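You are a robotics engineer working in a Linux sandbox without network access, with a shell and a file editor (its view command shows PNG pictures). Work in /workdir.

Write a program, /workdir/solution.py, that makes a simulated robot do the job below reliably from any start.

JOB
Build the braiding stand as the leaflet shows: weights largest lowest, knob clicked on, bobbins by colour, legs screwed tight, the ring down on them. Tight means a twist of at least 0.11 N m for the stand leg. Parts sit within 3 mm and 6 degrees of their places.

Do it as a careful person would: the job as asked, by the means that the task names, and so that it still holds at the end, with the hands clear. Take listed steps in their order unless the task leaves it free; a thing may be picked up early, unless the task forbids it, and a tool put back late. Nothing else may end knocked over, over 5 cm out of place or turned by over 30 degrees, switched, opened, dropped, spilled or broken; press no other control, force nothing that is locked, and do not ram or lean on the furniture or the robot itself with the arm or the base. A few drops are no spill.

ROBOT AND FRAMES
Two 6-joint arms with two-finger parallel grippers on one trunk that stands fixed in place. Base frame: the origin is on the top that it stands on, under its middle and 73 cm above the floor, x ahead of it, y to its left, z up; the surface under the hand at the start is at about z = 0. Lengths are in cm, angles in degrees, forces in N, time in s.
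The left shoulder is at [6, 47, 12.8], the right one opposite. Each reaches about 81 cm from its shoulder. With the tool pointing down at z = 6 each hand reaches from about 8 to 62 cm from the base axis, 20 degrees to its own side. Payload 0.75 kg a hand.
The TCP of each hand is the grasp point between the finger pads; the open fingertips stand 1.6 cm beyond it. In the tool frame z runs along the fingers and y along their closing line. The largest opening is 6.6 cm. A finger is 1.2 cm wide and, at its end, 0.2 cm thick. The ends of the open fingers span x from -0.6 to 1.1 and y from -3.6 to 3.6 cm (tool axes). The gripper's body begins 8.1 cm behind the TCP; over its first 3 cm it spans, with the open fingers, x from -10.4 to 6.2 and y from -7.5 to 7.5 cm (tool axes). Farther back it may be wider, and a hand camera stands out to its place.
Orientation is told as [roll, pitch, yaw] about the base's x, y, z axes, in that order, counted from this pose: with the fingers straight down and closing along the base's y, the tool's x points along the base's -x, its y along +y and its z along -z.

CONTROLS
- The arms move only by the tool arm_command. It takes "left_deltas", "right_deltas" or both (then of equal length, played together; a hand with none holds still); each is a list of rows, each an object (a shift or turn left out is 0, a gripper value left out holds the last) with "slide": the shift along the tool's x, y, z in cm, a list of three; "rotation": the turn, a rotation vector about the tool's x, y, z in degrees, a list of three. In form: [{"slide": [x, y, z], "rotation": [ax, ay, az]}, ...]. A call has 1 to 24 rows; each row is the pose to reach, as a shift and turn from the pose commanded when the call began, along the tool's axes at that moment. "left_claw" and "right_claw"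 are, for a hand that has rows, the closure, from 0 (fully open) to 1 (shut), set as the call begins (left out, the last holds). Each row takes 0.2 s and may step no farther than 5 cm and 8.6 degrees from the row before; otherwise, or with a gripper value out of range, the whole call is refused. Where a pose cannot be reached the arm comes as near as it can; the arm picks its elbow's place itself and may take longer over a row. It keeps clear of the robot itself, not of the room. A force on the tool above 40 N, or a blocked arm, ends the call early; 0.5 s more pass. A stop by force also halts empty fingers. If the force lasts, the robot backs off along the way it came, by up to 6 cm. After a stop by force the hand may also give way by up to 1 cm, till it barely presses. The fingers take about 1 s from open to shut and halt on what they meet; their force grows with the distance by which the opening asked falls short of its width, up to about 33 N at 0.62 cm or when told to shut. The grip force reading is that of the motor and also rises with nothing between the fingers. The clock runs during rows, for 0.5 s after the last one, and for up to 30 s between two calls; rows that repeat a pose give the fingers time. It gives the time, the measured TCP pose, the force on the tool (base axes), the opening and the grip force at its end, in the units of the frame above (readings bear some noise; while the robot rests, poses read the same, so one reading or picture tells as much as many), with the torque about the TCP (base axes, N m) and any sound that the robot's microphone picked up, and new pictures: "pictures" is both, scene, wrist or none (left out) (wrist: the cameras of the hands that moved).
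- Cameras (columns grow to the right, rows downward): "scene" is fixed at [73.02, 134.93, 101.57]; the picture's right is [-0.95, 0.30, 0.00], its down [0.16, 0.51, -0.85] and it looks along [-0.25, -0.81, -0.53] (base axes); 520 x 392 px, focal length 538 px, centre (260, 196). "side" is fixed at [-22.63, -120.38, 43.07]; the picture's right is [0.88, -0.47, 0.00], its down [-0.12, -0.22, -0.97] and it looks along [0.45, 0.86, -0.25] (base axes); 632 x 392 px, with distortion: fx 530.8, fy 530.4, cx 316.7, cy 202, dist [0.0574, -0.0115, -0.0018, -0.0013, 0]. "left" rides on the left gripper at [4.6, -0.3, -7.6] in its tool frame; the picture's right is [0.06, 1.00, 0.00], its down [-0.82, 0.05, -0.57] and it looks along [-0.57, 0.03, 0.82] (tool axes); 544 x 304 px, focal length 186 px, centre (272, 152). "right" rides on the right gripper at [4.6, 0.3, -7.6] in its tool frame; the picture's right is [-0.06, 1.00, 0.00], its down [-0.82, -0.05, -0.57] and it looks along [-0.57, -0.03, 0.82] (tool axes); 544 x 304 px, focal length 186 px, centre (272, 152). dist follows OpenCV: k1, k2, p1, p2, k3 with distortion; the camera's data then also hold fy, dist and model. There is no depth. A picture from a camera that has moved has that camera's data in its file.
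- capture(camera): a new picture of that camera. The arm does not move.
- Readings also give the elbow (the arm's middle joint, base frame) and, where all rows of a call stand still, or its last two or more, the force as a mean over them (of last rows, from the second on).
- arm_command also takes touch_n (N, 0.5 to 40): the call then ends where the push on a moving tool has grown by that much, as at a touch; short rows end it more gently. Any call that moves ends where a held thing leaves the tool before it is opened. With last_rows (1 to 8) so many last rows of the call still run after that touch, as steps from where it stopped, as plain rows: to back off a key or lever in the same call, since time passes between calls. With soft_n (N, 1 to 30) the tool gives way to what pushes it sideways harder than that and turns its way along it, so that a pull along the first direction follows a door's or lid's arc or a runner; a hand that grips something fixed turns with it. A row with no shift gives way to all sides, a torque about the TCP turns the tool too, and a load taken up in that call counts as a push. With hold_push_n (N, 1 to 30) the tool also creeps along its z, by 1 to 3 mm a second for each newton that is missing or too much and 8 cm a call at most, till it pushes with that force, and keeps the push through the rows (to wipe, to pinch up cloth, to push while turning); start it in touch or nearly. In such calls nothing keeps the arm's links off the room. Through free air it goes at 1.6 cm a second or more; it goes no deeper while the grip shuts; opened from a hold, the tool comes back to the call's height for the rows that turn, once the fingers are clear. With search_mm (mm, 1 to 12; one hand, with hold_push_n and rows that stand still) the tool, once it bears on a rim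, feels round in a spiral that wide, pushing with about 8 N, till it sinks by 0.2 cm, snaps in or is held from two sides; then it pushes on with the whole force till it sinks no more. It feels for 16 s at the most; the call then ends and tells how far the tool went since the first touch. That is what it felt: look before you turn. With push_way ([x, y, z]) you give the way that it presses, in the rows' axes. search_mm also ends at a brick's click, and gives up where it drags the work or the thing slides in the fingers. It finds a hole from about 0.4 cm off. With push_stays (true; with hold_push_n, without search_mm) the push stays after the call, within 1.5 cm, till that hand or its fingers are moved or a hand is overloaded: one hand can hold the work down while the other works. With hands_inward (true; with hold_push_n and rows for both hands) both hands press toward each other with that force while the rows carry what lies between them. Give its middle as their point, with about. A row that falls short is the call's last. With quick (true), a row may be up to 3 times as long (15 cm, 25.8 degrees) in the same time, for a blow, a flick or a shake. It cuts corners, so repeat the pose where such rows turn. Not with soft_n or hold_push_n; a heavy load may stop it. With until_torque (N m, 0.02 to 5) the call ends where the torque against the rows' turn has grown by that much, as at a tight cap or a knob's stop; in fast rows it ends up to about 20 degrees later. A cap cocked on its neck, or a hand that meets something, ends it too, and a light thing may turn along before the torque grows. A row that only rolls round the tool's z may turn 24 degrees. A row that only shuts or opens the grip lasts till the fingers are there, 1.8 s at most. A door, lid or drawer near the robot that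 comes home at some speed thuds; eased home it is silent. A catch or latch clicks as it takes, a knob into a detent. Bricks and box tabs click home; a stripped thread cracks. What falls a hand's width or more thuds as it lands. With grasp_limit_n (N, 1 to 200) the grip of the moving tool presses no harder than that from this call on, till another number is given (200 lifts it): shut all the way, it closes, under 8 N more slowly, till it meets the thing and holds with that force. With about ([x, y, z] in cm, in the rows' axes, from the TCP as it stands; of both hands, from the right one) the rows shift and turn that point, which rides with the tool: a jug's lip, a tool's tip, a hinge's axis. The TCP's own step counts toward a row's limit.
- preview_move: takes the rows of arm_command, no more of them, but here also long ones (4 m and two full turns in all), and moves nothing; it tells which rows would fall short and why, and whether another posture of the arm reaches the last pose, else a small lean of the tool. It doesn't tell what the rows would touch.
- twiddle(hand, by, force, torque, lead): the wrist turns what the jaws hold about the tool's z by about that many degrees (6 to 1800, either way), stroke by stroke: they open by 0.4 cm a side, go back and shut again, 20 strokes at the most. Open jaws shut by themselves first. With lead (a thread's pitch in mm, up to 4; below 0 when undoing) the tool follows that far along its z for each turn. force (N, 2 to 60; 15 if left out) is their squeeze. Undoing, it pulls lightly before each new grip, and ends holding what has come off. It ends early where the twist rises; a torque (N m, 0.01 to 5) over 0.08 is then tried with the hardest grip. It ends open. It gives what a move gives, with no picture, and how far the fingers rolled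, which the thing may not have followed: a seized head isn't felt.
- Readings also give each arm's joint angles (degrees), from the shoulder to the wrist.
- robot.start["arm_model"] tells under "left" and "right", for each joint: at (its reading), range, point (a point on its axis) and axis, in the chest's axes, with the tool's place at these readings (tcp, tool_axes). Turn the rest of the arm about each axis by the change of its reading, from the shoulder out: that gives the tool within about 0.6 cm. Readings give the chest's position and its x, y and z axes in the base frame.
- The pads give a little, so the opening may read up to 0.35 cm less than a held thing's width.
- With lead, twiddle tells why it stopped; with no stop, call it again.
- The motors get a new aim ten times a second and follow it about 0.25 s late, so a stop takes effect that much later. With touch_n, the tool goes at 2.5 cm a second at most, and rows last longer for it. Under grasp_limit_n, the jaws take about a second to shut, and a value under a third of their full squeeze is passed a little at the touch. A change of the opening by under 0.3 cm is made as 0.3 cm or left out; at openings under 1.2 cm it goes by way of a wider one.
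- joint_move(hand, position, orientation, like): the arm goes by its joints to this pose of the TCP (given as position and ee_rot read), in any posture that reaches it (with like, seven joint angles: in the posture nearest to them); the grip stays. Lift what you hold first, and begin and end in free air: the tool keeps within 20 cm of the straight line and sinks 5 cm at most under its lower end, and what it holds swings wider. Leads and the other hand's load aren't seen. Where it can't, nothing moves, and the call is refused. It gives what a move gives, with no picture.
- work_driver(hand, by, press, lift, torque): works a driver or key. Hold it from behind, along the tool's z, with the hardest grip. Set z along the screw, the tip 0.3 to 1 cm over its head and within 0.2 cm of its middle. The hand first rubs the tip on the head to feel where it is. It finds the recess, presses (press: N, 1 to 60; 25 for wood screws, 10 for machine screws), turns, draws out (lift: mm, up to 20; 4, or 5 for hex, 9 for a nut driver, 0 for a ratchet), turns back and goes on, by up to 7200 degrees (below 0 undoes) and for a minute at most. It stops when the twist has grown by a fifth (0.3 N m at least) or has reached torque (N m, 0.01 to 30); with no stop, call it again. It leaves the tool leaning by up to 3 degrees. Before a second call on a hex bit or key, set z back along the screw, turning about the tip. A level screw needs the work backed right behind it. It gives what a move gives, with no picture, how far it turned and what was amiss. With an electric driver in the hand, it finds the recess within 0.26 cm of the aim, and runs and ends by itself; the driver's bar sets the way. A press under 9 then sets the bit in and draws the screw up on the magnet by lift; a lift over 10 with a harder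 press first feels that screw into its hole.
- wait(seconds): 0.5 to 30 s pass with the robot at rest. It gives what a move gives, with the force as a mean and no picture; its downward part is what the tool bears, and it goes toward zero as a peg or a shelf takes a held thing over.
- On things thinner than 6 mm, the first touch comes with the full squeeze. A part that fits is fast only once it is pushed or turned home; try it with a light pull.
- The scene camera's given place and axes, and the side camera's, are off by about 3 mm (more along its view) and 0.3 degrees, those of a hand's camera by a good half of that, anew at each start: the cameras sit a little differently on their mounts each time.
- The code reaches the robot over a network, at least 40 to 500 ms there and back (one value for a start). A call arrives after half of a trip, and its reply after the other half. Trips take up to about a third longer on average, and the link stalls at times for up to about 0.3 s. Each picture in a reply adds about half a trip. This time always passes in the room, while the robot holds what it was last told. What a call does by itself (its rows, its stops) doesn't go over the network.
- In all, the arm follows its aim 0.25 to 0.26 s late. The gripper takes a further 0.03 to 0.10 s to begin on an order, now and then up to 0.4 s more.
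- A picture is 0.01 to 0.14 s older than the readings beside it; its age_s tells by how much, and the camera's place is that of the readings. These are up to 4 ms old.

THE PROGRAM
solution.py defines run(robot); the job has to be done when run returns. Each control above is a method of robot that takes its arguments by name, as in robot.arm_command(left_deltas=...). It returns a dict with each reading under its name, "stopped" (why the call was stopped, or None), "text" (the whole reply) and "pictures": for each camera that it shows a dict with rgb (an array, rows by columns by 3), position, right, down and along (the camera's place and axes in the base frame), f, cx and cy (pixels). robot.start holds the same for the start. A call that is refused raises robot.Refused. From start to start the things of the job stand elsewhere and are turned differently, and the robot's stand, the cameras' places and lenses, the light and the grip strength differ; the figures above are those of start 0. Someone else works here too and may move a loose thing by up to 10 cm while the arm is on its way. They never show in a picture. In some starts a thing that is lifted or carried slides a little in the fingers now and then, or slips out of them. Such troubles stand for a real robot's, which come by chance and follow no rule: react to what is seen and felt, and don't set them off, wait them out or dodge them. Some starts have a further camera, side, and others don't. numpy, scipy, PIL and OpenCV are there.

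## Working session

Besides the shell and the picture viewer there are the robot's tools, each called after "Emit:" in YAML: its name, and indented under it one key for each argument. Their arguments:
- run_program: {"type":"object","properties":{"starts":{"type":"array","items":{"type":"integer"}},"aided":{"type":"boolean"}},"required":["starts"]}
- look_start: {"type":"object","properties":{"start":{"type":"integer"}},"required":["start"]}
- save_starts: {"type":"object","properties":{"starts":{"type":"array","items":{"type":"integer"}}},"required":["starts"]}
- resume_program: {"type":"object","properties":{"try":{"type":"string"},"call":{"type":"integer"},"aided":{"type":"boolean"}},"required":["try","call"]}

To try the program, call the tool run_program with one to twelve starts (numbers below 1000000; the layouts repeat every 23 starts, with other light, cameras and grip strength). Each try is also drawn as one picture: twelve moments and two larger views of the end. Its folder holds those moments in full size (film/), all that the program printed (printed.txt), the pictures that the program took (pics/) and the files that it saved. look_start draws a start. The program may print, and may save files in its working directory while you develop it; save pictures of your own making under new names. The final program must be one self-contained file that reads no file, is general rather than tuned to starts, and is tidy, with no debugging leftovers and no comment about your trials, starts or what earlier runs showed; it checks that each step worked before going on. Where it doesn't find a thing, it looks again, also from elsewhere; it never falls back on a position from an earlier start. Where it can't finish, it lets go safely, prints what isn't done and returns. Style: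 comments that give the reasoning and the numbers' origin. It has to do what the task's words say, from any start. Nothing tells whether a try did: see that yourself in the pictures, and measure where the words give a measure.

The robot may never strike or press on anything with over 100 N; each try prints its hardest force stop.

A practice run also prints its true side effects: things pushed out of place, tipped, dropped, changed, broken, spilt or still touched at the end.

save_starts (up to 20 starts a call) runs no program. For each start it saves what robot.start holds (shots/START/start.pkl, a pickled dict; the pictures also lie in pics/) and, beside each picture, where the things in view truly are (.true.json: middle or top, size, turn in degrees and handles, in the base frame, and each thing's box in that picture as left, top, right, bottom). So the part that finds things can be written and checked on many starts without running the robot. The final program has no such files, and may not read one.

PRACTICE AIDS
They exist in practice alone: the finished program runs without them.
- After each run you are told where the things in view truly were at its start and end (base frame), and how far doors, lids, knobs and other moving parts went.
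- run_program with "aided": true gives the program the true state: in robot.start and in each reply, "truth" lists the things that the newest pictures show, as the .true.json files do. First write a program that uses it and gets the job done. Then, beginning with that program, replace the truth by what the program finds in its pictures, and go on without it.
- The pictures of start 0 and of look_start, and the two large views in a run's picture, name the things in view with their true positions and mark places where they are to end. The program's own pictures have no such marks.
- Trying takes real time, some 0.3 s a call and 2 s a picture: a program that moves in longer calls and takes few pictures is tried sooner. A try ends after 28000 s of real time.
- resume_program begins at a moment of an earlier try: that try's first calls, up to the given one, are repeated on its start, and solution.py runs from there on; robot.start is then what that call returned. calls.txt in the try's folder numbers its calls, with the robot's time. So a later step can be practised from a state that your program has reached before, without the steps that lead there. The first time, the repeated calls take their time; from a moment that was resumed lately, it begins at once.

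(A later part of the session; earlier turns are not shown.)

```bash
cd /workdir && cat src/a_head.py src/b_arm.py src/c_vision.py
```

```text
"""Builds the braiding stand with two soft, friction-bound arms.

Lengths are in cm and angles in degrees. A "pose" is a 4 x 4 matrix.
"""
from functools import cached_property

import cv2
import numpy as np
from scipy.spatial.distance import cdist
from scipy.spatial.transform import Rotation

# ---------------------------------------------------------------- geometry

UP = np.array([0., 0., 1.])
TOOL_DOWN = np.diag([-1., 1., -1.])     # the tool's axes at roll = pitch = yaw = 0
norm = np.linalg.norm


def turn(vector):
    """Rotation matrix of a rotation vector."""
    return cv2.Rodrigues(np.radians(np.asarray(vector, float)))[0]


def turn_of(matrix):
    """Rotation vector of a rotation matrix."""
    return Rotation.from_matrix(matrix).as_rotvec(degrees=True)


def rot_y(angle):
    c, s = np.cos(np.radians(angle)), np.sin(np.radians(angle))
    return np.array([[c, 0, s], [0, 1, 0], [-s, 0, c]])


def rot_z(angle):
    c, s = np.cos(np.radians(angle)), np.sin(np.radians(angle))
    return np.array([[c, -s, 0], [s, c, 0], [0, 0, 1]])


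def pose(place=(0, 0, 0), axes=np.eye(3)):
    result = np.eye(4)
    result[:3, :3], result[:3, 3] = axes, place
    return result


def inverse(frame):
    return pose(-frame[:3, :3].T @ frame[:3, 3], frame[:3, :3].T)


def carry(frame, points):
    """Points given in a frame, expressed in that frame's parent."""
    return np.asarray(points, float) @ frame[:3, :3].T + frame[:3, 3]


def displaced(frame, change):
    """The frame shifted by change[:3] and turned about its own origin by change[3:]."""
    return pose(frame[:3, 3] + change[:3], turn(change[3:]) @ frame[:3, :3])


def difference(frame, reference):
    """The change that `displaced` needs to get from reference to frame."""
    return np.r_[frame[:3, 3] - reference[:3, 3], turn_of(frame[:3, :3] @ reference[:3, :3].T)]


def raised(frame, height):
    return pose(frame[:3, 3] + height * UP, frame[:3, :3])


def tool_axes(yaw, lean=0.):
    """Fingers down, closing line level, the tips leaning toward `yaw` by `lean`."""
    return rot_z(yaw) @ rot_y(-lean) @ TOOL_DOWN


def bearing(vector):
    return np.degrees(np.arctan2(vector[1], vector[0]))


def heading(angle):
    return rot_z(angle)[:, 0]


def wrap(angle, period=360.):
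    return (angle + period / 2) % period - period / 2


def lathe(profile, at=(0, 0, 0), sides=40):
    """Corners of an upright solid of revolution with the given (radius, height) profile."""
    angles = np.arange(sides) * 2 * np.pi / sides
    return np.vstack([np.c_[r * np.cos(angles), r * np.sin(angles), np.full(sides, z)]
                      for r, z in profile]) + at


def box(xs, ys, zs):
    return np.array([[x, y, z] for x in xs for y in ys for z in zs], float)


class Failure(Exception):
    """A step did not work; the message says which."""


# ---------------------------------------------------------------- the arm

class Arm:
    """Kinematics and friction-aware motion of one arm.

    Joint vectors are (waist, shoulder, elbow, forearm roll, wrist pitch, tool roll) as the motors
    read them. The hand truly lies elsewhere; `errors` holds what Calibration has learnt of that.
    """

    LOW = np.array([-170, -100, 19, -100, 12, -168])    # inside the joint ranges, and clear of the
    HIGH = np.array([170, 67, 165, 100, 122, 168])      # stretched elbow and the straight wrist
    # Half the band in which an aim can move without its joint following, from slow ramps.
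    FRICTION = np.array([.14, .75, .42, .17, .28, .08])

    def __init__(self, robot, side):
        self.robot, self.side = robot, side
        self.mirror = np.array([1, 1, 1, 1, 1, 1] if side == 'right' else [-1, 1, 1, -1, 1, -1])
        model = robot.start['arm_model'][side]
        points = np.array(model['point'])
        self.shoulder = points[1] + robot.start['chest position']
        upper = points[3] - points[1]
        self.upper = norm(upper)
        self.forearm = norm(points[5] - points[3])
        self.hand = norm(model['tcp'] - points[5])
        # The elbow is offset, so the upper arm leans by this much at a shoulder reading of zero.
        outward = heading(model['at'][0] * self.mirror[0])
        self.crook = np.degrees(np.arctan2(upper @ outward, upper[2])) - model['at'][1]
        self.errors = np.zeros(15)
        self.read(robot.start)
        self.mount = inverse(self.read_pose) @ camera_pose(robot.start['pictures'][side])
        self.aim = self.q.copy()
        self.aim_known = True
        self.middle = np.zeros(6)           # of each joint's friction band, as aim minus reading
        self.middle_doubt = np.full(6, .3)  # its variance
        self.heard = ''
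        self.load = self.held = None        # the kind of part in the fingers, and its pose in the tool

    def chain(self, q):
        """The tool's pose for these joint angles, and its derivative by them."""
        waist = rot_z(q[0])
        forearm = waist @ rot_y(q[1] + q[2])
        rolled = forearm @ rot_z(q[3])
        axes = rolled @ rot_y(q[4]) @ rot_z(q[5])
        elbow = self.shoulder + self.upper * (waist @ rot_y(q[1] + self.crook))[:, 2]
        wrist = elbow + self.forearm * forearm[:, 2]
        tcp = wrist + self.hand * axes[:, 2]
        spin = np.array([UP, waist[:, 1], waist[:, 1], forearm[:, 2], rolled[:, 1], axes[:, 2]])
        lever = tcp - np.array([self.shoulder, self.shoulder, elbow, wrist, wrist, wrist])
        return pose(tcp, axes), np.vstack([np.radians(np.cross(spin, lever)).T, spin.T])

    def angles(self, tool):
        """Elbow-up joint angles for a pose; beyond reach, those of the stretched arm."""
        span = tool[:3, 3] - self.hand * tool[:3, 2] - self.shoulder
        a, b = self.upper, self.forearm
        bend = np.arccos(np.clip((span @ span - a * a - b * b) / (2 * a * b), -1, 1))
        lean = (np.arctan2(norm(span[:2]), span[2])
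                - np.arctan2(b * np.sin(bend), a + b * np.cos(bend)))
        q = [bearing(span), np.degrees(lean) - self.crook, np.degrees(bend) + self.crook]
        rest = (rot_z(q[0]) @ rot_y(q[1] + q[2])).T @ tool[:3, :3]
        return np.array(q + [bearing(rest[:, 2]), np.degrees(np.arccos(np.clip(rest[2, 2], -1, 1))),
                             bearing([-rest[2, 0], rest[2, 1]])])

    def joint_errors(self, q, errors):
        """True minus read joint angles: an offset each, and sag that grows with the lever."""
        lever = -self.chain(q)[1][2]
        return errors[:6] + lever * np.array([0, errors[6], errors[7], 0, errors[8], 0])

    def tool(self, q=None, errors=None):
        """Where the tool truly is at these readings."""
        q = self.q if q is None else q
        errors = self.errors if errors is None else errors
        return self.chain(q + self.joint_errors(q, errors))[0]

    def lens(self, errors=None):
        """The camera's true pose in the tool's frame."""
        return displaced(self.mount, (self.errors if errors is None else errors)[9:])

    def readings_for(self, tool):
        """The readings at which the tool truly has this pose."""
        q = self.angles(tool)
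        return q - self.joint_errors(q, self.errors)

    def margin(self, tool):
        """Degrees left to the nearest joint limit at this pose; below zero it is out of reach."""
        q = self.readings_for(tool)
        return min((q - self.LOW).min(), (self.HIGH - q).min())

    def refined(self, q, read_pose):
        """Joint readings (rounded to 0.1 degree) sharpened by a finer reading of the pose."""
        at, jacobian = self.chain(q)
        weight = 1 / np.array([.012, .012, .012, .04, .04, .04])
        rows = np.vstack([jacobian * weight[:, None], np.eye(6) / .04])
        wanted = np.r_[difference(read_pose, at) * weight, np.zeros(6)]
        return q + np.linalg.lstsq(rows, wanted, rcond=None)[0]

    def read(self, reply):
        side = self.side
        axes = Rotation.from_euler('xyz', reply[side + '_ee_rot'], degrees=True).as_matrix()
        self.read_pose = pose(reply[side + '_position'], axes @ TOOL_DOWN)
        joints = np.delete(reply[side + '_joint angles'], 2) * self.mirror
        self.q = self.refined(joints, self.read_pose)
        self.width = reply[side + '_grip_width']
        self.force = np.array(reply[side + '_contact_force'])
        self.reply = reply

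    def send(self, aims, **options):
        """Plays a list of joint aims in as many rows and calls as that takes."""
        rows = []
        for before, aim in zip([self.aim] + aims, aims):
            # A row may step 5 cm and 8.6 degrees, or 24 degrees if it only rolls.
            step = difference(self.chain(aim)[0], self.chain(before)[0])
            most = 20 if np.array_equal(aim[:5], before[:5]) else 8
            rows += list(np.linspace(before, aim, 2 + int(max(norm(step[:3]) / 4.5, norm(step[3:]) / most)))[1:])
        while rows:
            # Rotation vectors are ambiguous at half a turn, so a call stays under that.
            count = max(1, sum(abs(row[5] - self.aim[5]) < 170 for row in rows[:24]))
            batch, rows = rows[:count], rows[count:]
            back = inverse(self.chain(self.aim)[0])
            steps = [back @ self.chain(q)[0] for q in batch]
            deltas = [{'slide': s[:3, 3].tolist(), 'rotation': turn_of(s[:3, :3]).tolist()} for s in steps]
            self.read(self.robot.arm_command(**{self.side + '_deltas': deltas}, **options))
            self.heard += str(self.reply.get('heard') or '')
            self.aim = batch[-1].copy()
            if self.reply['stopped']:       # the robot then takes the measured pose as its aim
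                self.aim, self.aim_known = self.q.copy(), False
                if 'until_torque' in options:
                    return
                raise Failure(f"the {self.side} arm was stopped: {self.reply['stopped']}")

    def follow(self, path, free=True):
        """Moves through a list of joint readings; `free` says that nothing is in touch.

        Each aim leads its reading by the friction in the direction of travel, so all joints set
        off together and the tool keeps to the path. Joints that stay rest mid-band.
        """
        start, aims = self.q.copy(), []
        way = np.zeros(6)
        for before, q in zip([start] + path[:-1], path):
            way = np.where(abs(q - before) > .02, np.sign(q - before), way)
            aims.append(q + self.middle + way * self.FRICTION)
        self.send(aims)
        # The arm's weight shifts the bands as it moves, by about a degree in 50 cm.
        self.middle_doubt += (.02 * norm(self.chain(self.q)[0][:3, 3] - self.chain(start)[0][:3, 3])) ** 2
        if free:
            self.learn_bands(way, abs(self.q - start) > .2)

    def learn_bands(self, way, moved):
        """Where a joint came to rest in free air tells where its friction band now lies."""
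        self.middle_doubt += .07 ** 2
        gain = moved * self.middle_doubt / (self.middle_doubt + .15 ** 2)
        self.middle += gain * (self.aim - self.q - way * self.FRICTION - self.middle)
        self.middle_doubt *= 1 - gain

    def relax(self):
        """Takes the push off whatever the tool touches."""
        self.send([self.q + self.middle] * 2)

    def renew_aim(self):
        """After a stop the robot's aim is known only roughly; joint_move gives it an exact one."""
        if not self.aim_known:
            self.aim = self.q + self.middle
            at = self.chain(self.aim)[0]
            angles = Rotation.from_matrix(at[:3, :3] @ TOOL_DOWN).as_euler('xyz', degrees=True)
            self.read(self.robot.joint_move(hand=self.side, position=at[:3, 3].tolist(),
                                            orientation=angles.tolist(),
                                            like=self.reply[self.side + '_joint angles']))
            self.aim_known = True

    def tour(self, stops, pace=3.5, free=True):
        """Moves through joint readings at up to `pace` cm a row, easing in and out."""
        fine = np.vstack([np.linspace(a, b, 6, endpoint=False) for a, b in zip([self.q] + stops, stops)]
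                         + stops[-1:])
        poses = [self.chain(q)[0] for q in fine]
        steps = np.array([difference(b, a) for a, b in zip(poses, poses[1:])])
        rows = np.maximum(norm(steps[:, :3], axis=1) / pace, norm(steps[:, 3:], axis=1) / 7.5)
        rows = np.r_[0, np.cumsum(rows + 1e-6)]
        count = int(rows[-1] * np.pi / 2) + 1       # the easing's peak speed is pi / 2 of its mean
        times = rows[-1] * (1 - np.cos(np.pi * np.arange(1, count + 1) / count)) / 2
        self.follow(list(np.array([np.interp(times, rows, joint) for joint in fine.T]).T), free)

    def straight(self, goal, pace=2., free=True):
        start = self.tool()
        change = difference(goal, start)
        self.tour([self.readings_for(displaced(start, change * t)) for t in (.25, .5, .75, 1)], pace, free)

    def slopes_at(self, point):
        """Where a point of the tool is, and how it and the tool's yaw change with each joint."""
        tool, jacobian = self.tool(), self.chain(self.q + self.joint_errors(self.q, self.errors))[1]
        swing = np.radians(np.cross(jacobian[3:].T, tool[:3, :3] @ point)).T
        return carry(tool, point), np.vstack([jacobian[:3] + swing, jacobian[5]])

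    def nudge(self, rise, free=False):
        """Raises or lowers the tool by the shoulder alone: the other joints stick, so it cannot stray."""
        change = rise / self.chain(self.q)[1][2, 1]
        way, start, aim = np.sign(change), self.q[1], self.aim.copy()
        edge = self.q[1] + self.middle[1] + way * self.FRICTION[1]
        aim[1] = way * max(way * edge, way * aim[1]) + change
        self.send(list(np.linspace(self.aim, aim, 3 + int(abs(aim[1] - self.aim[1]) / .4))[1:]))
        if free and abs(self.q[1] - start) > .2:
            self.learn_bands(way, np.eye(6)[1])

    def dither(self, change):
        """Shakes the wrist's three joints to rest at changed readings.

        From rest these joints stick and then jump by half a degree. A dying shake lands within
        0.15 degrees instead, and mid-band, where they stay put while the shoulder moves.
        """
        wrist = np.array([0, 0, 0, 1, 1, .5])
        middle = self.q + np.r_[0, 0, 0, change] + self.middle
        self.send([middle + wrist * swing for swing in (1.2, 1.2, -.9, -.9, .6, .6, -.35, -.35, 0)])
        self.learn_bands(0, wrist > 0)

    def poise(self, goal, point, gap, slack):
        """Hovers `gap` over a goal, so that a nudge down lands a point of the tool within `slack`."""
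        target, shaken, coarse = carry(goal, point), False, 0
        for turn_number in range(20):
            here, slopes = self.slopes_at(point)
            over = here[2] - target[2]
            miss = (target - here + slopes[:3, 1] / slopes[2, 1] * over)[:2]
            log('   poise %.2f %.2f' % (norm(miss), over))  #D
            if norm(miss) > .4 + .1 * coarse:
                self.follow([self.readings_for(goal) + np.eye(6)[1] * gap / slopes[2, 1]])
                shaken, coarse = False, coarse + 1
            elif abs(over - gap) > .25:
                self.nudge(gap - over, free=True)
            elif norm(miss) > slack * (1 + turn_number / 15) or not shaken:
                yaw = difference(goal, self.tool())[5]
                self.dither(np.linalg.solve(slopes[[0, 1, 3], 3:], [*miss, yaw]).clip(-4, 4))
                shaken = True
            else:
                return

    def sink(self, point, height):
        """Nudges down till a point of the tool is under a height or bears on something.

        Two nudges without headway press with about 10 N; a part slides in the fingers at 20 N.
        """
        level, stalls = self.slopes_at(point)[0][2], 0
        while level > height and stalls < 2:
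            self.nudge(-.3)
            before, level = level, self.slopes_at(point)[0][2]
            stalls = stalls + 1 if before - level < .1 else 0
            log('   sink %.2f F %.0f' % (level, self.force[2]))  #D
        return level <= height

    def grip(self, width):
        """Opens or shuts to a width; zero squeezes with the full force."""
        width = min(width, OPEN)
        if abs(self.width - width) > .15 or width == 0:
            rows = 3 + int(abs(self.width - width) * .8)
            self.send([self.aim] * rows, **{self.side + '_claw': 1 - width / OPEN})

    def look(self):
        picture = self.robot.capture(camera=self.side)['pictures'][self.side]
        self.q = self.refined(self.q, camera_pose(picture) @ inverse(self.mount))
        return View(picture, self)


# ---------------------------------------------------------------- seeing

OPEN = 6.6      # the fingers' largest opening
TIP = 1.6       # the fingertips beyond the TCP
GAMMA = 2.2     # of the pictures' encoding

# Directions in log colour. Ratios of channels hardly change with shade or exposure.
BRIGHT = np.ones(3) / 3
REDDER = np.array([1., -1., 0.])    # legs and red marks against wood
WARMER = np.array([1., 0., -1.])    # brass against wood, wood against steel
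WOODEN = (REDDER + WARMER) / 2      # wood against the green table, also where the sun bleaches it
GREYER = np.array([.5, -1., .5])    # paper and dark plastic against the green table
ANY = np.zeros(3)                   # any change, where the background is not known


def camera_pose(picture):
    axes = np.c_[picture['right'], picture['down'], picture['along']]
    return pose(picture['position'], Rotation.from_matrix(axes).as_matrix())


def grid(height, xs=(-4, 74), ys=(-70, 56), step=.5):
    """A level grid of places; by default all of the table that the arms can reach."""
    x, y = np.meshgrid(np.arange(*xs, step), np.arange(*ys, step), indexing='ij')
    return np.dstack([x, y, np.full(x.shape, height)])


def finger_solids(width):
    """Blade and knuckle of both fingers in the tool's frame, traced in the hand's own pictures."""
    blade = np.vstack([box((-.65, .65), (0, .25), (TIP + .1,)), box((-1.75, 1.75), (2.3,), (-3.5,)),
                       box((-2.2, 2.8), (.25,), (-5,)), box((-2,), (.3, 2.6), (-7,))])
    knuckle = box((1, 2.9), (.25, 2.7), (-5.05, -7))
    return [(solid + [0, width / 2, 0]) * [1, sign, 1] for solid in (blade, knuckle) for sign in (-1, 1)]


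class Piece:
    """A convex solid, or a flat mark on one, whose outline a picture should show.

    `colour` is the direction in log colour that is higher inside than outside, by `least` or more;
    without it the piece only hides others. `trust` weighs its edge points.
    """

    def __init__(self, corners, colour=None, least=.08, trust=1., layer=0, fine=False):
        self.corners, self.colour, self.least, self.trust = corners, colour, least, trust
        self.layer = layer      # -1: lies under all else, 0: ordered by distance, 1: a mark on top
        self.fine = fine        # too close to another edge to be told from it at a distance
        self.middle = corners.mean(0)


class View:
    """A hand camera's picture, with the arm's readings at that moment."""

    def __init__(self, picture, arm):
        self.arm, self.q, self.width = arm, arm.q.copy(), arm.width
        self.rgb, self.focal = picture['rgb'], picture['f']
        self.centre = np.array([picture['cx'], picture['cy']]) - .5
        self.log = np.log(self.rgb.astype(np.float32) + 10)     # the offset tames noise in the dark
        self.hidden = np.zeros(self.rgb.shape[:2], np.uint8)
        for solid in finger_solids(arm.width):
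            self.paint(self.hidden, carry(inverse(arm.lens()), solid), 4)

    @property
    def camera(self):
        return self.arm.tool(self.q) @ self.arm.lens()

    def pixels(self, points):
        """Pixel places of points in the camera's frame."""
        return points[..., :2] / np.maximum(points[..., 2:], .3) * self.focal + self.centre

    def paint(self, mask, corners, margin):
        """Marks a convex solid, given in the camera's frame, in a mask."""
        corners = corners[corners[:, 2] > .5]
        if len(corners) > 2:
            hull = cv2.convexHull(self.pixels(corners).clip(-5e3, 5e3).round().astype(np.int32))
            cv2.fillConvexPoly(mask, hull, 1)
            cv2.polylines(mask, [hull], True, 1, 2 * margin)

    def shows(self, pixels, hidden=None):
        """Which of these pixels lie in the picture and clear of the fingers."""
        hidden = self.hidden if hidden is None else hidden
        at = pixels.round().astype(int)
        inside = ((at > 1) & (at < np.array(hidden.shape[::-1]) - 2)).all(-1)
        inside[inside] = hidden[at[inside][:, 1], at[inside][:, 0]] == 0
        return inside

    def sample(self, pixels):
        """Log colours at a two-dimensional array of pixel places."""
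        return cv2.remap(self.log, pixels.astype(np.float32), None, cv2.INTER_LINEAR,
                         borderMode=cv2.BORDER_REPLICATE)

    def colours(self, points):
        """Log colours at a two-dimensional array of places in the room, and which are in sight."""
        seen = carry(inverse(self.camera), points)
        pixels = self.pixels(seen).clip(-9, 9999)
        return self.sample(pixels), self.shows(pixels) & (seen[..., 2] > .5)

    @cached_property
    def table(self):
        """The table's log colour: that of the greener half of the ground in sight."""
        ground, seen = self.colours(grid(0, (5, 55), (-55, 45), 1.))
        ground = ground[seen] if seen.any() else np.zeros((1, 3))
        return np.median(ground[ground @ REDDER <= np.median(ground @ REDDER)], axis=0)

    def tints(self, points):
        """Like `colours`, but counted from the table's colour."""
        colours, seen = self.colours(points)
        return colours - self.table, seen

    @cached_property
    def bare(self):
        """A mask of the pixels that show bare table."""
        tints = cv2.GaussianBlur(self.log, (0, 0), 1) - self.table
        return (tints @ GREYER < .06) & (abs(tints @ WARMER) < .13)

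    def outline(self, frame, corners, gap):
        """Points `gap` pixels apart on a convex solid's outline, and the outward normals there."""
        seen = carry(frame, corners)
        corners, seen = corners[seen[:, 2] > .5], seen[seen[:, 2] > .5]
        if len(corners) < 3:
            return np.zeros((0, 3)), np.zeros((0, 2))
        pixels = self.pixels(seen)
        a = cv2.convexHull(pixels.astype(np.float32), returnPoints=False)[:, 0]
        b = np.roll(a, -1)
        sides = pixels[b] - pixels[a]
        lengths = norm(sides, axis=1) + 1e-9
        ends = np.r_[0, np.cumsum(lengths)]
        along = np.arange(gap / 2, ends[-1], gap)
        k = np.searchsorted(ends, along) - 1
        t = (along - ends[k]) / lengths[k]
        t = t * seen[a[k], 2] / (t * seen[a[k], 2] + (1 - t) * seen[b[k], 2])   # undo perspective
        points = corners[a[k]] + (corners[b[k]] - corners[a[k]]) * t[:, None]
        return points, np.c_[sides[k, 1], -sides[k, 0]] / lengths[k, None]

    def edges(self, pixels, normals, colours, reach):
        """Offset along each normal of the best colour step within reach, and that step's size."""
        offsets = np.arange(-reach - 3, reach + 3.01, .5)
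        line = pixels[:, None] + normals[:, None] * offsets[None, :, None]
        aside = .8 * np.c_[-normals[:, 1], normals[:, 0]][:, None]
        # A lens blurs light, not its logarithm: only in linear light does an edge stay in its place.
        light = np.exp(GAMMA * (self.sample(line + aside) + self.sample(line - aside)) / 2)
        profile = light / light.mean(1, keepdims=True) / GAMMA
        taps = np.arange(-6, 7) * .5
        kernel = -taps * np.exp(-(taps / .9) ** 2 / 2)
        step = cv2.filter2D(profile, -1, kernel[None] / kernel[kernel > 0].sum())[:, 5:-5]
        step = np.where(colours.any(1)[:, None], (step * colours[:, None]).sum(2), norm(step, axis=2))
        offsets = offsets[6:-6]
        left, mid, right = step[:, :-2], step[:, 1:-1], step[:, 2:]
        score = np.where((mid > left) & (mid >= right), mid * np.exp(-.7 * (offsets / reach) ** 2), 0)
        best = np.arange(len(pixels)), score.argmax(1)
        a, b, c = left[best], mid[best], right[best]
        peak = offsets[best[1]] + (.25 * (a - c) / np.minimum(a - 2 * b + c, -1e-6)).clip(-.5, .5)
        return peak, np.where(score[best] > 0, b, 0)

    def match(self, frame, pieces, reach, hidden):
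        """Pairs the pieces' visible outline points with edges of the picture."""
        hidden, found = hidden.copy(), []
        order = sorted(range(len(pieces)),
                       key=lambda k: (-pieces[k].layer, norm(carry(frame, pieces[k].middle))))
        for k in order:
            piece = pieces[k]
            if piece.colour is not None:
                points, normals = self.outline(frame, piece.corners, 2.)
                keep = self.shows(self.pixels(carry(frame, points)), hidden)
                found.append((points[keep], normals[keep], np.full(keep.sum(), k)))
            if piece.layer == 0:
                self.paint(hidden, carry(frame, piece.corners), 2)
        points, normals, which = (np.concatenate(column) for column in zip(*found))
        pixels = self.pixels(carry(frame, points))
        if not len(points):
            return points, normals, pixels, which, np.zeros(0)
        colours = np.array([np.zeros(3) if p.colour is None else p.colour for p in pieces])
        offsets, steps = self.edges(pixels, normals, colours[which], reach)
        trust = np.array([p.trust for p in pieces])[which]
        trust[steps < np.array([p.least for p in pieces])[which]] = 0
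        return points, normals, pixels + normals * offsets[:, None], which, trust

    def fit(self, pieces, guess, spread, reaches, hidden=None, start=None):
        """Moves a model, from a guess in the camera's frame, till its outlines lie on edges.

        `spread` is the guess's covariance; `reaches` are the search distances in pixels, round by
        round. Neighbouring edge points share their errors, so each counts as good to only 0.8 px.
        """
        hidden = self.hidden if hidden is None else hidden
        prior, frame = np.linalg.inv(spread), guess if start is None else start
        for reach in reaches:
            points, normals, targets, which, trust = self.match(frame, pieces, reach, hidden)
            scale = max(.8, reach * .3)
            for _ in range(3):
                seen = carry(frame, points)
                miss = ((targets - self.pixels(seen)) * normals).sum(1)
                depth = seen[:, 2:]
                slope = self.focal / depth * np.c_[normals, -(normals * seen[:, :2]).sum(1) / depth[:, 0]]
                rows = np.c_[slope, np.radians(np.cross(seen - frame[:3, 3], slope))]
                weight = trust / (1 + (miss / scale) ** 2) ** 2 / scale ** 2
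                information = rows.T @ (rows * weight[:, None]) + prior
                pull = rows.T @ (miss * weight) - prior @ difference(frame, guess)
                frame = displaced(frame, np.linalg.solve(information, pull))
        return Fit(frame, np.linalg.inv(information), which, (trust > 0) & (abs(miss) < 1.2))


class Fit:
    """A model's pose in the camera's frame, and how well the picture bears it out."""

    def __init__(self, frame, spread, which, good):
        self.frame, self.spread, self.which, self.good = frame, spread, which, good
        self.count = int(good.sum())

    def share(self, pieces=None):
        """The part of the (chosen) pieces' visible outline that lies on an edge."""
        good = self.good if pieces is None else self.good[np.isin(self.which, pieces)]
        return good.sum() / (len(good) + 4)


def spread_in(axes, shift, tilt):
    """Covariance of a pose whose errors along and about the given axes have these sizes."""
    root = np.zeros((6, 6))
    root[:3, :3], root[3:, 3:] = axes * shift, axes * tilt
    return root @ root.T
```

```bash
cd /workdir && cat src/d_base.py src/e_parts.py src/f_find.py
```

```text
# ---------------------------------------------------------------- the base as a calibration target

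# Sizes of the kit, measured in the hand cameras' pictures. The base's frame has its origin on the
# table under the rod, and the red triangle on its -y side.
BOARD, BOARD_TOP = 11.5, 2.2
ROD_TOP, PIN_TOP, STUD_TOP = 8.2, 4.4, 3.6
STUDS = np.array([[4, -4], [4, 4], [-4, 4], [-4, -4]], float)
PINS = np.array([rot_z(90 * k)[:2, :2] @ at for k in range(4) for at in ([3.1, -9.21], [9.21, -3.1])])
PIN_COLOURS = ['yellow', 'blue', 'green', 'red'] * 2    # the leaflet, anticlockwise from the triangle


def peg(radius, top, at, bottom=BOARD_TOP):
    return lathe([(radius, bottom), (radius, top - .1), (radius - .1, top)], (*at, 0), 16)


def base_pieces(seated=()):
    """The base's outlines; the parts that are seated on it, as (kind, place), hide some of them."""
    def covered(at):
        return max([place[2] + kind.height for kind, place in seated
                    if norm(place[:2] - at) < 1 and kind is not RING], default=BOARD_TOP)

    board = np.vstack([box((-r, r), (-r, r), zs)
                       for r, zs in ((BOARD - .2, (0, BOARD_TOP)), (BOARD, (.2, BOARD_TOP - .2)))])
    pegs = ([(.39, ROD_TOP, (0, 0), -.5 * WARMER - .6 * BRIGHT)]
            + [(.25, PIN_TOP, at, .6 * WARMER - .5 * BRIGHT) for at in PINS]
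            + [(.37, STUD_TOP, at, -WARMER) for at in STUDS])
    return ([Piece(board, WOODEN, .06, trust=.5, layer=-1)]
            + [Piece(lathe([(kind.radius + .1, 0), (kind.radius + .1, kind.height)], place))
               for kind, place in seated]
            + [Piece(peg(radius, top, at, covered(at)), colour)
               for radius, top, at, colour in pegs if covered(at) < top - .5])


class Calibration:
    """A Kalman filter for both arms' reading errors and the base's place, fed by views of the base.

    The state holds the 15 errors of each arm (6 joint offsets, 3 sags, 6 for the camera's mount),
    then x, y and yaw of the base.
    """

    ARM_DOUBT = np.r_[[2.5] * 6, [.7] * 3, [.2] * 3, [.2] * 3]      # as the robot's data sheet has it
    ARM_DRIFT = np.r_[[.01] * 6, np.zeros(9)]
    VIEW_NOISE = np.diag(np.r_[[.03] * 3, [.08] * 3] ** 2)          # what the error model leaves over

    def __init__(self, arms):
        self.slots = {arm: slice(15 * k, 15 * k + 15) for k, arm in enumerate(arms)}
        self.state = np.zeros(33)
        self.spread = np.diag(np.r_[self.ARM_DOUBT, self.ARM_DOUBT, 1, 1, 1] ** 2)
        for arm, slot in self.slots.items():
            arm.errors = self.state[slot]       # a view into the state, so the arms stay up to date

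    @property
    def base(self):
        return self.base_pose(self.state)

    @staticmethod
    def base_pose(state):
        return pose((state[30], state[31], 0), rot_z(state[32]))

    def set_base(self, place, doubt):
        """Starts afresh from a rough (x, y, yaw) that is good to about `doubt` cm."""
        self.state[30:] = place
        self.spread[30:], self.spread[:, 30:] = 0, 0
        self.spread[30:, 30:] = np.diag([doubt, doubt, 3 * doubt]) ** 2

    def loosen(self, doubt):
        """The base stands loose: a touch may have shifted it by about this much."""
        self.spread[30:, 30:] += np.diag([doubt, doubt, 4 * doubt]) ** 2

    def seen_from(self, view, state):
        errors = state[self.slots[view.arm]]
        return inverse(view.arm.tool(view.q, errors) @ view.arm.lens(errors)) @ self.base_pose(state)

    def slopes(self, function):
        """A pose that depends on the state, and its derivative by the state."""
        now = function(self.state)
        return now, np.array([difference(function(self.state + step), now) / .01
                              for step in .01 * np.eye(33)]).T

    def observe(self, view, pieces, hidden=None, start=None):
        """Fits the base in a view and learns from it; returns None if the picture does not agree."""
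        guess, slopes = self.slopes(lambda state: self.seen_from(view, state))
        expected = slopes @ self.spread @ slopes.T + self.VIEW_NOISE
        # Search as far as the base's corners can be off. Thin pegs only help once the board is near.
        doubt = np.sqrt(np.trace(expected[:3, :3])) + .2 * np.sqrt(np.trace(expected[3:, 3:]))
        reach = 2 * doubt * view.focal / norm(guess[:3, 3])
        rough = [r for r in (20, 14, 10) if r < 1.5 * reach]
        if rough:
            board = pieces[:1] + [piece for piece in pieces if piece.colour is None]
            start = view.fit(board, guess, expected, rough, hidden, start).frame
        fit = view.fit(pieces, guess, expected, (6, 4, 3, 2, 2), hidden, start)
        log('  base %.2f %d' % (fit.share(), fit.count), difference(fit.frame, guess))  #D
        if fit.count < 60 or fit.share() < .55:
            return None
        gain = self.spread @ slopes.T @ np.linalg.inv(expected)
        change = gain @ difference(fit.frame, guess)
        self.state += change
        self.spread += gain @ (fit.spread - expected) @ gain.T
        # Linearising over a large correction is off by some 5 % of it; that much is left open.
        drift = np.r_[self.ARM_DRIFT, self.ARM_DRIFT, .005, .005, .01]
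        self.spread = (self.spread + self.spread.T) / 2 + np.diag((.05 * change) ** 2 + drift ** 2)
        return fit


# ---------------------------------------------------------------- the loose parts

class Kind:
    """A sort of part: its looks and the ways to hold it. Its origin is the middle of its underside."""

    def __init__(self, name, radius, height, pieces, grasps, width=None):
        self.name, self.radius, self.height, self.pieces = name, radius, height, pieces
        self.plain = [piece for piece in pieces if not piece.fine]      # what shows from afar
        self.grasps = grasps                    # poses of the tool in the part's frame
        self.width = width or 2 * radius        # between the fingers
        self.opening = min(OPEN, self.width + 1.6)
        levels = np.linspace(0, height, 2 + int(height / 3))
        self.points = lathe([(radius, z) for z in levels], sides=8 + int(3 * radius))


def grasp(lean, height, depth, aside=0.):
    """The tool's pose that pinches a part at this height, `depth` beyond the TCP."""
    axes = tool_axes(0, lean)
    return pose((0, aside, height) - depth * axes[:, 2], axes)


# Leaning the hand, with the part upright, adds up to 9 cm of reach.
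LEANS = (0, 8, 15, 22, 28)


def low_grasps(height, depth, aside=0., leans=LEANS):
    """Grasps near the table; they rise with the lean so that the tips' corners stay 0.25 cm up."""
    return [grasp(lean, height + .006 * lean, depth, aside) for lean in leans]


def disc(radius, bottom, top, bevel=.06, sides=40):
    return lathe([(radius - bevel, bottom), (radius, bottom + bevel), (radius, top - bevel),
                  (radius - bevel, top)], sides=sides)


def mark(radius, height, colour, least, at=(0, 0), trust=1., fine=False):
    return Piece(lathe([(radius, height)], (*at, 0)), colour, least, trust, 1, fine)


def weight(name, diameter):
    pieces = [Piece(disc(diameter / 2, 0, 1.2), ANY, .1), mark(diameter / 2 - .04, 1.2, ANY, .1, trust=.3),
              mark(.475, 1.2, -BRIGHT, .1)]
    return Kind(name + ' weight', diameter / 2, 1.2, pieces, low_grasps(.8, 1.1))


def bobbin(name, label):
    pieces = [Piece(disc(1.7, 2.78, 3.6), ANY, .1), Piece(disc(1.5, .9, 2.78)), Piece(disc(1.7, 0, .7), ANY, .1),
              mark(1.66, 3.6, ANY, .1, trust=.3), mark(1.43, 3.6, label, .1, fine=True),
              mark(.68, 3.6, -label, .1, fine=True), mark(.34, 3.6, -BRIGHT, .15)]
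    return Kind(name + ' bobbin', 1.7, 3.6, pieces, [grasp(lean, 3., 0) for lean in LEANS])


WEIGHTS = [weight('largest', 4.8), weight('large', 4.1), weight('small', 3.4), weight('smallest', 2.7)]
KNOB = Kind('knob', 1.1, 2.2, [Piece(lathe([(1.1, 0), (1.1, 1.6), (.95, 2), (.6, 2.2)]), 2 * GREYER - BRIGHT)],
            low_grasps(1.1, .9))
BOBBINS = {colour: bobbin(colour, label) for colour, label in
           dict(yellow=WARMER, red=REDDER, green=-REDDER, blue=-WARMER).items()}

RACK_TOP, LEG_SHOULDER = 1.4, 13.
# The more the hand leans the lower it holds a leg, or else the foot would leave the picture.
LEG = Kind('leg', 1.1, 14.5, [Piece(disc(1.1, 0, LEG_SHOULDER, .03), REDDER - .3 * BRIGHT),
                              Piece(lathe([(.58, LEG_SHOULDER), (.58, 14.2), (.4, 14.5)]), ANY),
                              Piece(lathe([(1.08, LEG_SHOULDER)]), ANY, trust=.3), mark(.4, 14.5, ANY, .08)],
           [grasp(lean, 11 - lean / 16, 0) for lean in (0, 8, 15, 20, 24)])

# The ring is too wide for the fingers: they take it by its wall, one of them in the bore.
RING_RIM, RING_BORE = 8.05, 2.5
RING_HOLES = [2, 3, 4, 5]       # among its pieces
RING = Kind('ring', RING_RIM, 1.6,
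            [Piece(disc(RING_RIM, 0, 1.6, sides=96), WOODEN, .04, layer=-1), mark(RING_BORE, 1.6, ANY, .06)]
            + [mark(.65, 1.6, -BRIGHT, .1, at, 2.) for at in STUDS],
            [tool for side in (-1, 1) for tool in low_grasps(.9, 1., side * (RING_RIM + RING_BORE) / 2, LEANS[:4])],
            RING_RIM - RING_BORE)


# ---------------------------------------------------------------- finding things from afar

def ramp(values, low, high):
    return np.clip((values - low) / (high - low), 0, 1)


def blurred(values, sigma):
    return cv2.GaussianBlur(values.astype(np.float32), (0, 0), sigma)


def peaks(score, least, apart):
    """Indices of the local maxima above a bound, the highest first."""
    top = cv2.dilate(score.astype(np.float32), np.ones((2 * apart + 1,) * 2, np.uint8))
    found = np.argwhere((score.astype(np.float32) >= top) & (score > least))
    return sorted(map(tuple, found), key=lambda at: -score[at])


def match_wood(views, height, shape, yaws, avoid=None):
    """Place and yaw at which a flat wooden shape best explains the views, and the share explained.

    shape(x, y) is 1 on the wood and negative where bare table has to show around it.
    """
    places = grid(height)
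    votes, count = np.zeros(places.shape[:2]), np.zeros(places.shape[:2])
    for view in views:
        tints, seen = view.tints(places)
        votes += seen * (2 * ramp(tints @ WOODEN, .03, .13) - 1)
        count += seen
    wood = (votes / np.maximum(count, 1)).astype(np.float32)
    if avoid is not None:
        wood[norm(places[..., :2] - avoid[:2], axis=2) < BOARD] = -1
    patch, best = grid(0, (-20, 20.1), (-20, 20.1)), (-np.inf,)
    for yaw in yaws:
        x, y, _ = np.moveaxis(patch @ rot_z(yaw), 2, 0)
        template = shape(x, y).astype(np.float32)
        score = cv2.filter2D(wood, -1, template, borderType=cv2.BORDER_CONSTANT) / abs(template).sum()
        at = np.unravel_index(score.argmax(), score.shape)
        best = max(best, (score[at], *places[at][:2], yaw))
    return np.array(best[1:]), best[0]


def board_shape(x, y):
    out = np.maximum(abs(x), abs(y)) - BOARD
    return (out < 0) - 1. * ((out > 0) & (out < 2.5))


def ring_shape(x, y):
    r = np.hypot(x, y)
    return ((r > RING_BORE) & (r < RING.radius)) - 2. * (r < RING_BORE) - 1. * ((r > RING.radius) & (r < 10))


def find_ring(views, base):
    """The ring's pose on the table, or None."""
    place, score = match_wood(views, RING.height, ring_shape, [0], base[:3, 3])
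    if score < .35:
        return None
    found = []
    for view in views:
        back = inverse(view.camera)
        spread = spread_in(back[:3, :3], (.7, .7, .2), (.2, .2, 8))
        for yaw in range(0, 90, 15):
            fit = view.fit(RING.pieces, back @ pose((*place[:2], 0), rot_z(yaw)), spread, (6, 4, 3, 2))
            found.append((fit.count * fit.share(RING_HOLES), view.camera @ fit.frame))
    worth, frame = max(found, key=lambda item: item[0])
    return frame if worth > 20 else None


def find_legs(views):
    """Places of upright legs: columns that look red-brown from foot to top in every view."""
    votes = count = 0
    for view in views:
        for height in (4, 7, 10, 13):
            tints, seen = view.tints(grid(height))
            votes, count = votes + seen * ramp(tints @ REDDER, .25, .45), count + seen
    score = blurred(votes / (count + .5), 1.2)
    return [(grid(0)[at], score[at]) for at in peaks(score, .6, 6)]


def stands_free(view, kind, place):
    """The share of bare table on a line 0.6 cm outside the part's outline."""
    back = inverse(view.camera) @ pose(place)
    points, _ = view.outline(back, lathe([(kind.radius + .6, 0), (kind.radius + .6, kind.height)]), 2)
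    pixels = view.pixels(carry(back, points))
    columns, rows = pixels[view.shows(pixels)].round().astype(int).T
    return view.bare[rows, columns].sum() / (len(rows) + 1)


def ringed_kinds(view, middle):
    """The kinds that the colour on a circle of 1.05 cm allows: there lie both label and brass."""
    tints = view.tints(lathe([(1.05, 0)], middle, 16)[None])[0][0]
    red, warm = tints @ REDDER, tints @ WARMER
    reddish = red > np.maximum(.3, .65 * warm)
    brassy = (warm > .25) | (tints @ BRIGHT > .15) & (red > .03)       # brass may glare white
    for kinds, agree in (([BOBBINS['blue']], warm < -.15), ([BOBBINS['green']], (red < -.04) & (warm > -.05)),
                         ([BOBBINS['red']], reddish), (WEIGHTS + [BOBBINS['yellow']], brassy)):
        if agree.mean() > .8:
            return kinds
    return []


def suspects(view):
    """(kind, place) pairs worth a fit: a small part has a hole in a coloured ring, or is dark."""
    step, level = .2, 2.4
    eye = view.camera[:3, 3]
    places = grid(level, step=step)
    tints, seen = view.tints(places)
    seen = (blurred(seen, .5 / step) > .97) & (norm(places - eye, axis=2) < 52)
    radius = norm(grid(0, (-1.4, 1.5), (-1.4, 1.5), step), axis=2)
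    ring, core = (radius > .8) & (radius < 1.3), radius < .45
    contrast = cv2.filter2D(tints, -1, ring / ring.sum() - core / core.sum())
    holes = (peaks(np.hypot(contrast @ REDDER, contrast @ WARMER) * seen, .06, 2)
             + peaks(contrast @ BRIGHT * seen, .12, 2))
    plastic = tints @ KNOB.pieces[0].colour
    blobs = blurred(plastic, .8 / step) - blurred(plastic, 2 / step)
    found = [(at, kind, kind.height) for at in set(holes) for kind in ringed_kinds(view, places[at])]
    found += [(at, KNOB, KNOB.height / 2) for at in peaks(blobs * seen, .08, 6) if abs(tints[at] @ WARMER) < .2]
    for at, kind, height in found:
        place = (eye + (places[at] - eye) * (height - eye[2]) / (level - eye[2])) * [1, 1, 0]
        if stands_free(view, kind, place) > .5:
            yield kind, place


def fit_standing(view, kind, place, pieces, step):
    """The best of nine fits of an upright part that start `step` apart around a place."""
    back = inverse(view.camera)
    spread = spread_in(back[:3, :3], (.7, .7, .15), (.2, .2, .01))
    reach = step * view.focal / norm(carry(back, place))
    return max((view.fit(pieces, back @ pose(place), spread, (max(reach, 2), 2, 2), start=back @ pose(place + aside))
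                for aside in box((0, -step, step), (0, -step, step), (0,))), key=Fit.share)


def sightings(view):
    """(worth, kind, place) of what may be small parts in a view from afar; they may overlap."""
    back = inverse(view.camera)
    spread = spread_in(back[:3, :3], (.3, .3, .15), (.2, .2, .01))
    for kind, place in suspects(view):
        fit = (fit_standing(view, kind, place, kind.plain, .4) if kind is KNOB
               else view.fit(kind.plain, back @ pose(place), spread, (2, 2)))
        # From afar a bobbin's rings blur into each other, and even a true one shares only 0.7.
        worth = min(.9, fit.share() + .2) if kind in BOBBINS.values() else fit.share()
        if worth > .55:
            yield worth * stands_free(view, kind, place), kind, (view.camera @ fit.frame)[:3, 3]


def find_parts(views):
    """Merges the views' sightings; a part is the surer the more of the views in reach show it."""
    groups = []
    for worth, kind, place in sorted((s for view in views for s in sightings(view)), key=lambda s: -s[0]):
        group = next((g for g in groups if g[0] is kind and norm((g[1] - place)[:2]) < .8), None)
        if group:
            group[2].append(worth)
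        else:
            groups.append((kind, place, [worth]))
    found = []
    for kind, place, worths in groups:
        rim = lathe([(kind.radius + .3, kind.height)], place, 8)[None]
        chances = sum(view.colours(rim)[1].all() and norm(view.camera[:3, 3] - place) < 46 for view in views)
        found.append((np.mean(worths[:2]) * min(1, len(worths) / (chances + .5)) ** .25, kind, place))
    return sorted(found, key=lambda item: -item[0])


def find_clutter(views, known):
    """Upright cylinders (x, y, radius, top) for all else that hides the table in every view.

    A column is taken to be solid up to the height at which some view sees bare table through it.
    """
    def sight(height):
        seen, bare = False, False
        for view in views:
            in_view = view.colours(grid(height, step=1.))[1]
            pixels = view.pixels(carry(inverse(view.camera), grid(height, step=1.))).clip(-9, 9999)
            shows_table = cv2.remap(view.bare.astype(np.uint8), pixels.astype(np.float32), None, cv2.INTER_NEAREST)
            seen, bare = seen | in_view, bare | in_view & (shows_table > 0)
        return seen, bare

    places = grid(0, step=1.)[..., :2]
    seen, table = sight(0)
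    solid = seen & ~table & (cdist(places.reshape(-1, 2), known[:, :2]) > known[:, 2] + 2).all(1).reshape(seen.shape)
    solid = cv2.morphologyEx(solid.astype(np.uint8), cv2.MORPH_OPEN, np.ones((2, 2), np.uint8)) > 0
    tops, column = np.zeros(solid.shape), solid.copy()
    for height in range(2, 32, 2):
        tops[column] = height
        seen, bare = sight(height)
        column &= ~bare
    # The leaflet hides all behind it, but leans back: it rises by less than 2 cm for each cm.
    _, labels, stats, _ = cv2.connectedComponentsWithStats(solid.astype(np.uint8))
    x = places[..., 0]
    behind = x - np.maximum.accumulate(np.where(table, x, -np.inf), axis=0)
    tops = np.where(stats[labels, cv2.CC_STAT_AREA] > 150, np.minimum(tops, 2 * behind), tops)
    cells = solid & (np.indices(solid.shape).sum(0) % 2 == 0)
    # The wall rises where the table ends, and its sill stands out by some 3 cm.
    end = np.percentile(x[table], 99.5)
    wall = [(end + 8, y, 10, 60) for y in range(-70, 60, 4)]
    return np.vstack([np.c_[places[cells], np.ones(cells.sum()), tops[cells]], wall])
```

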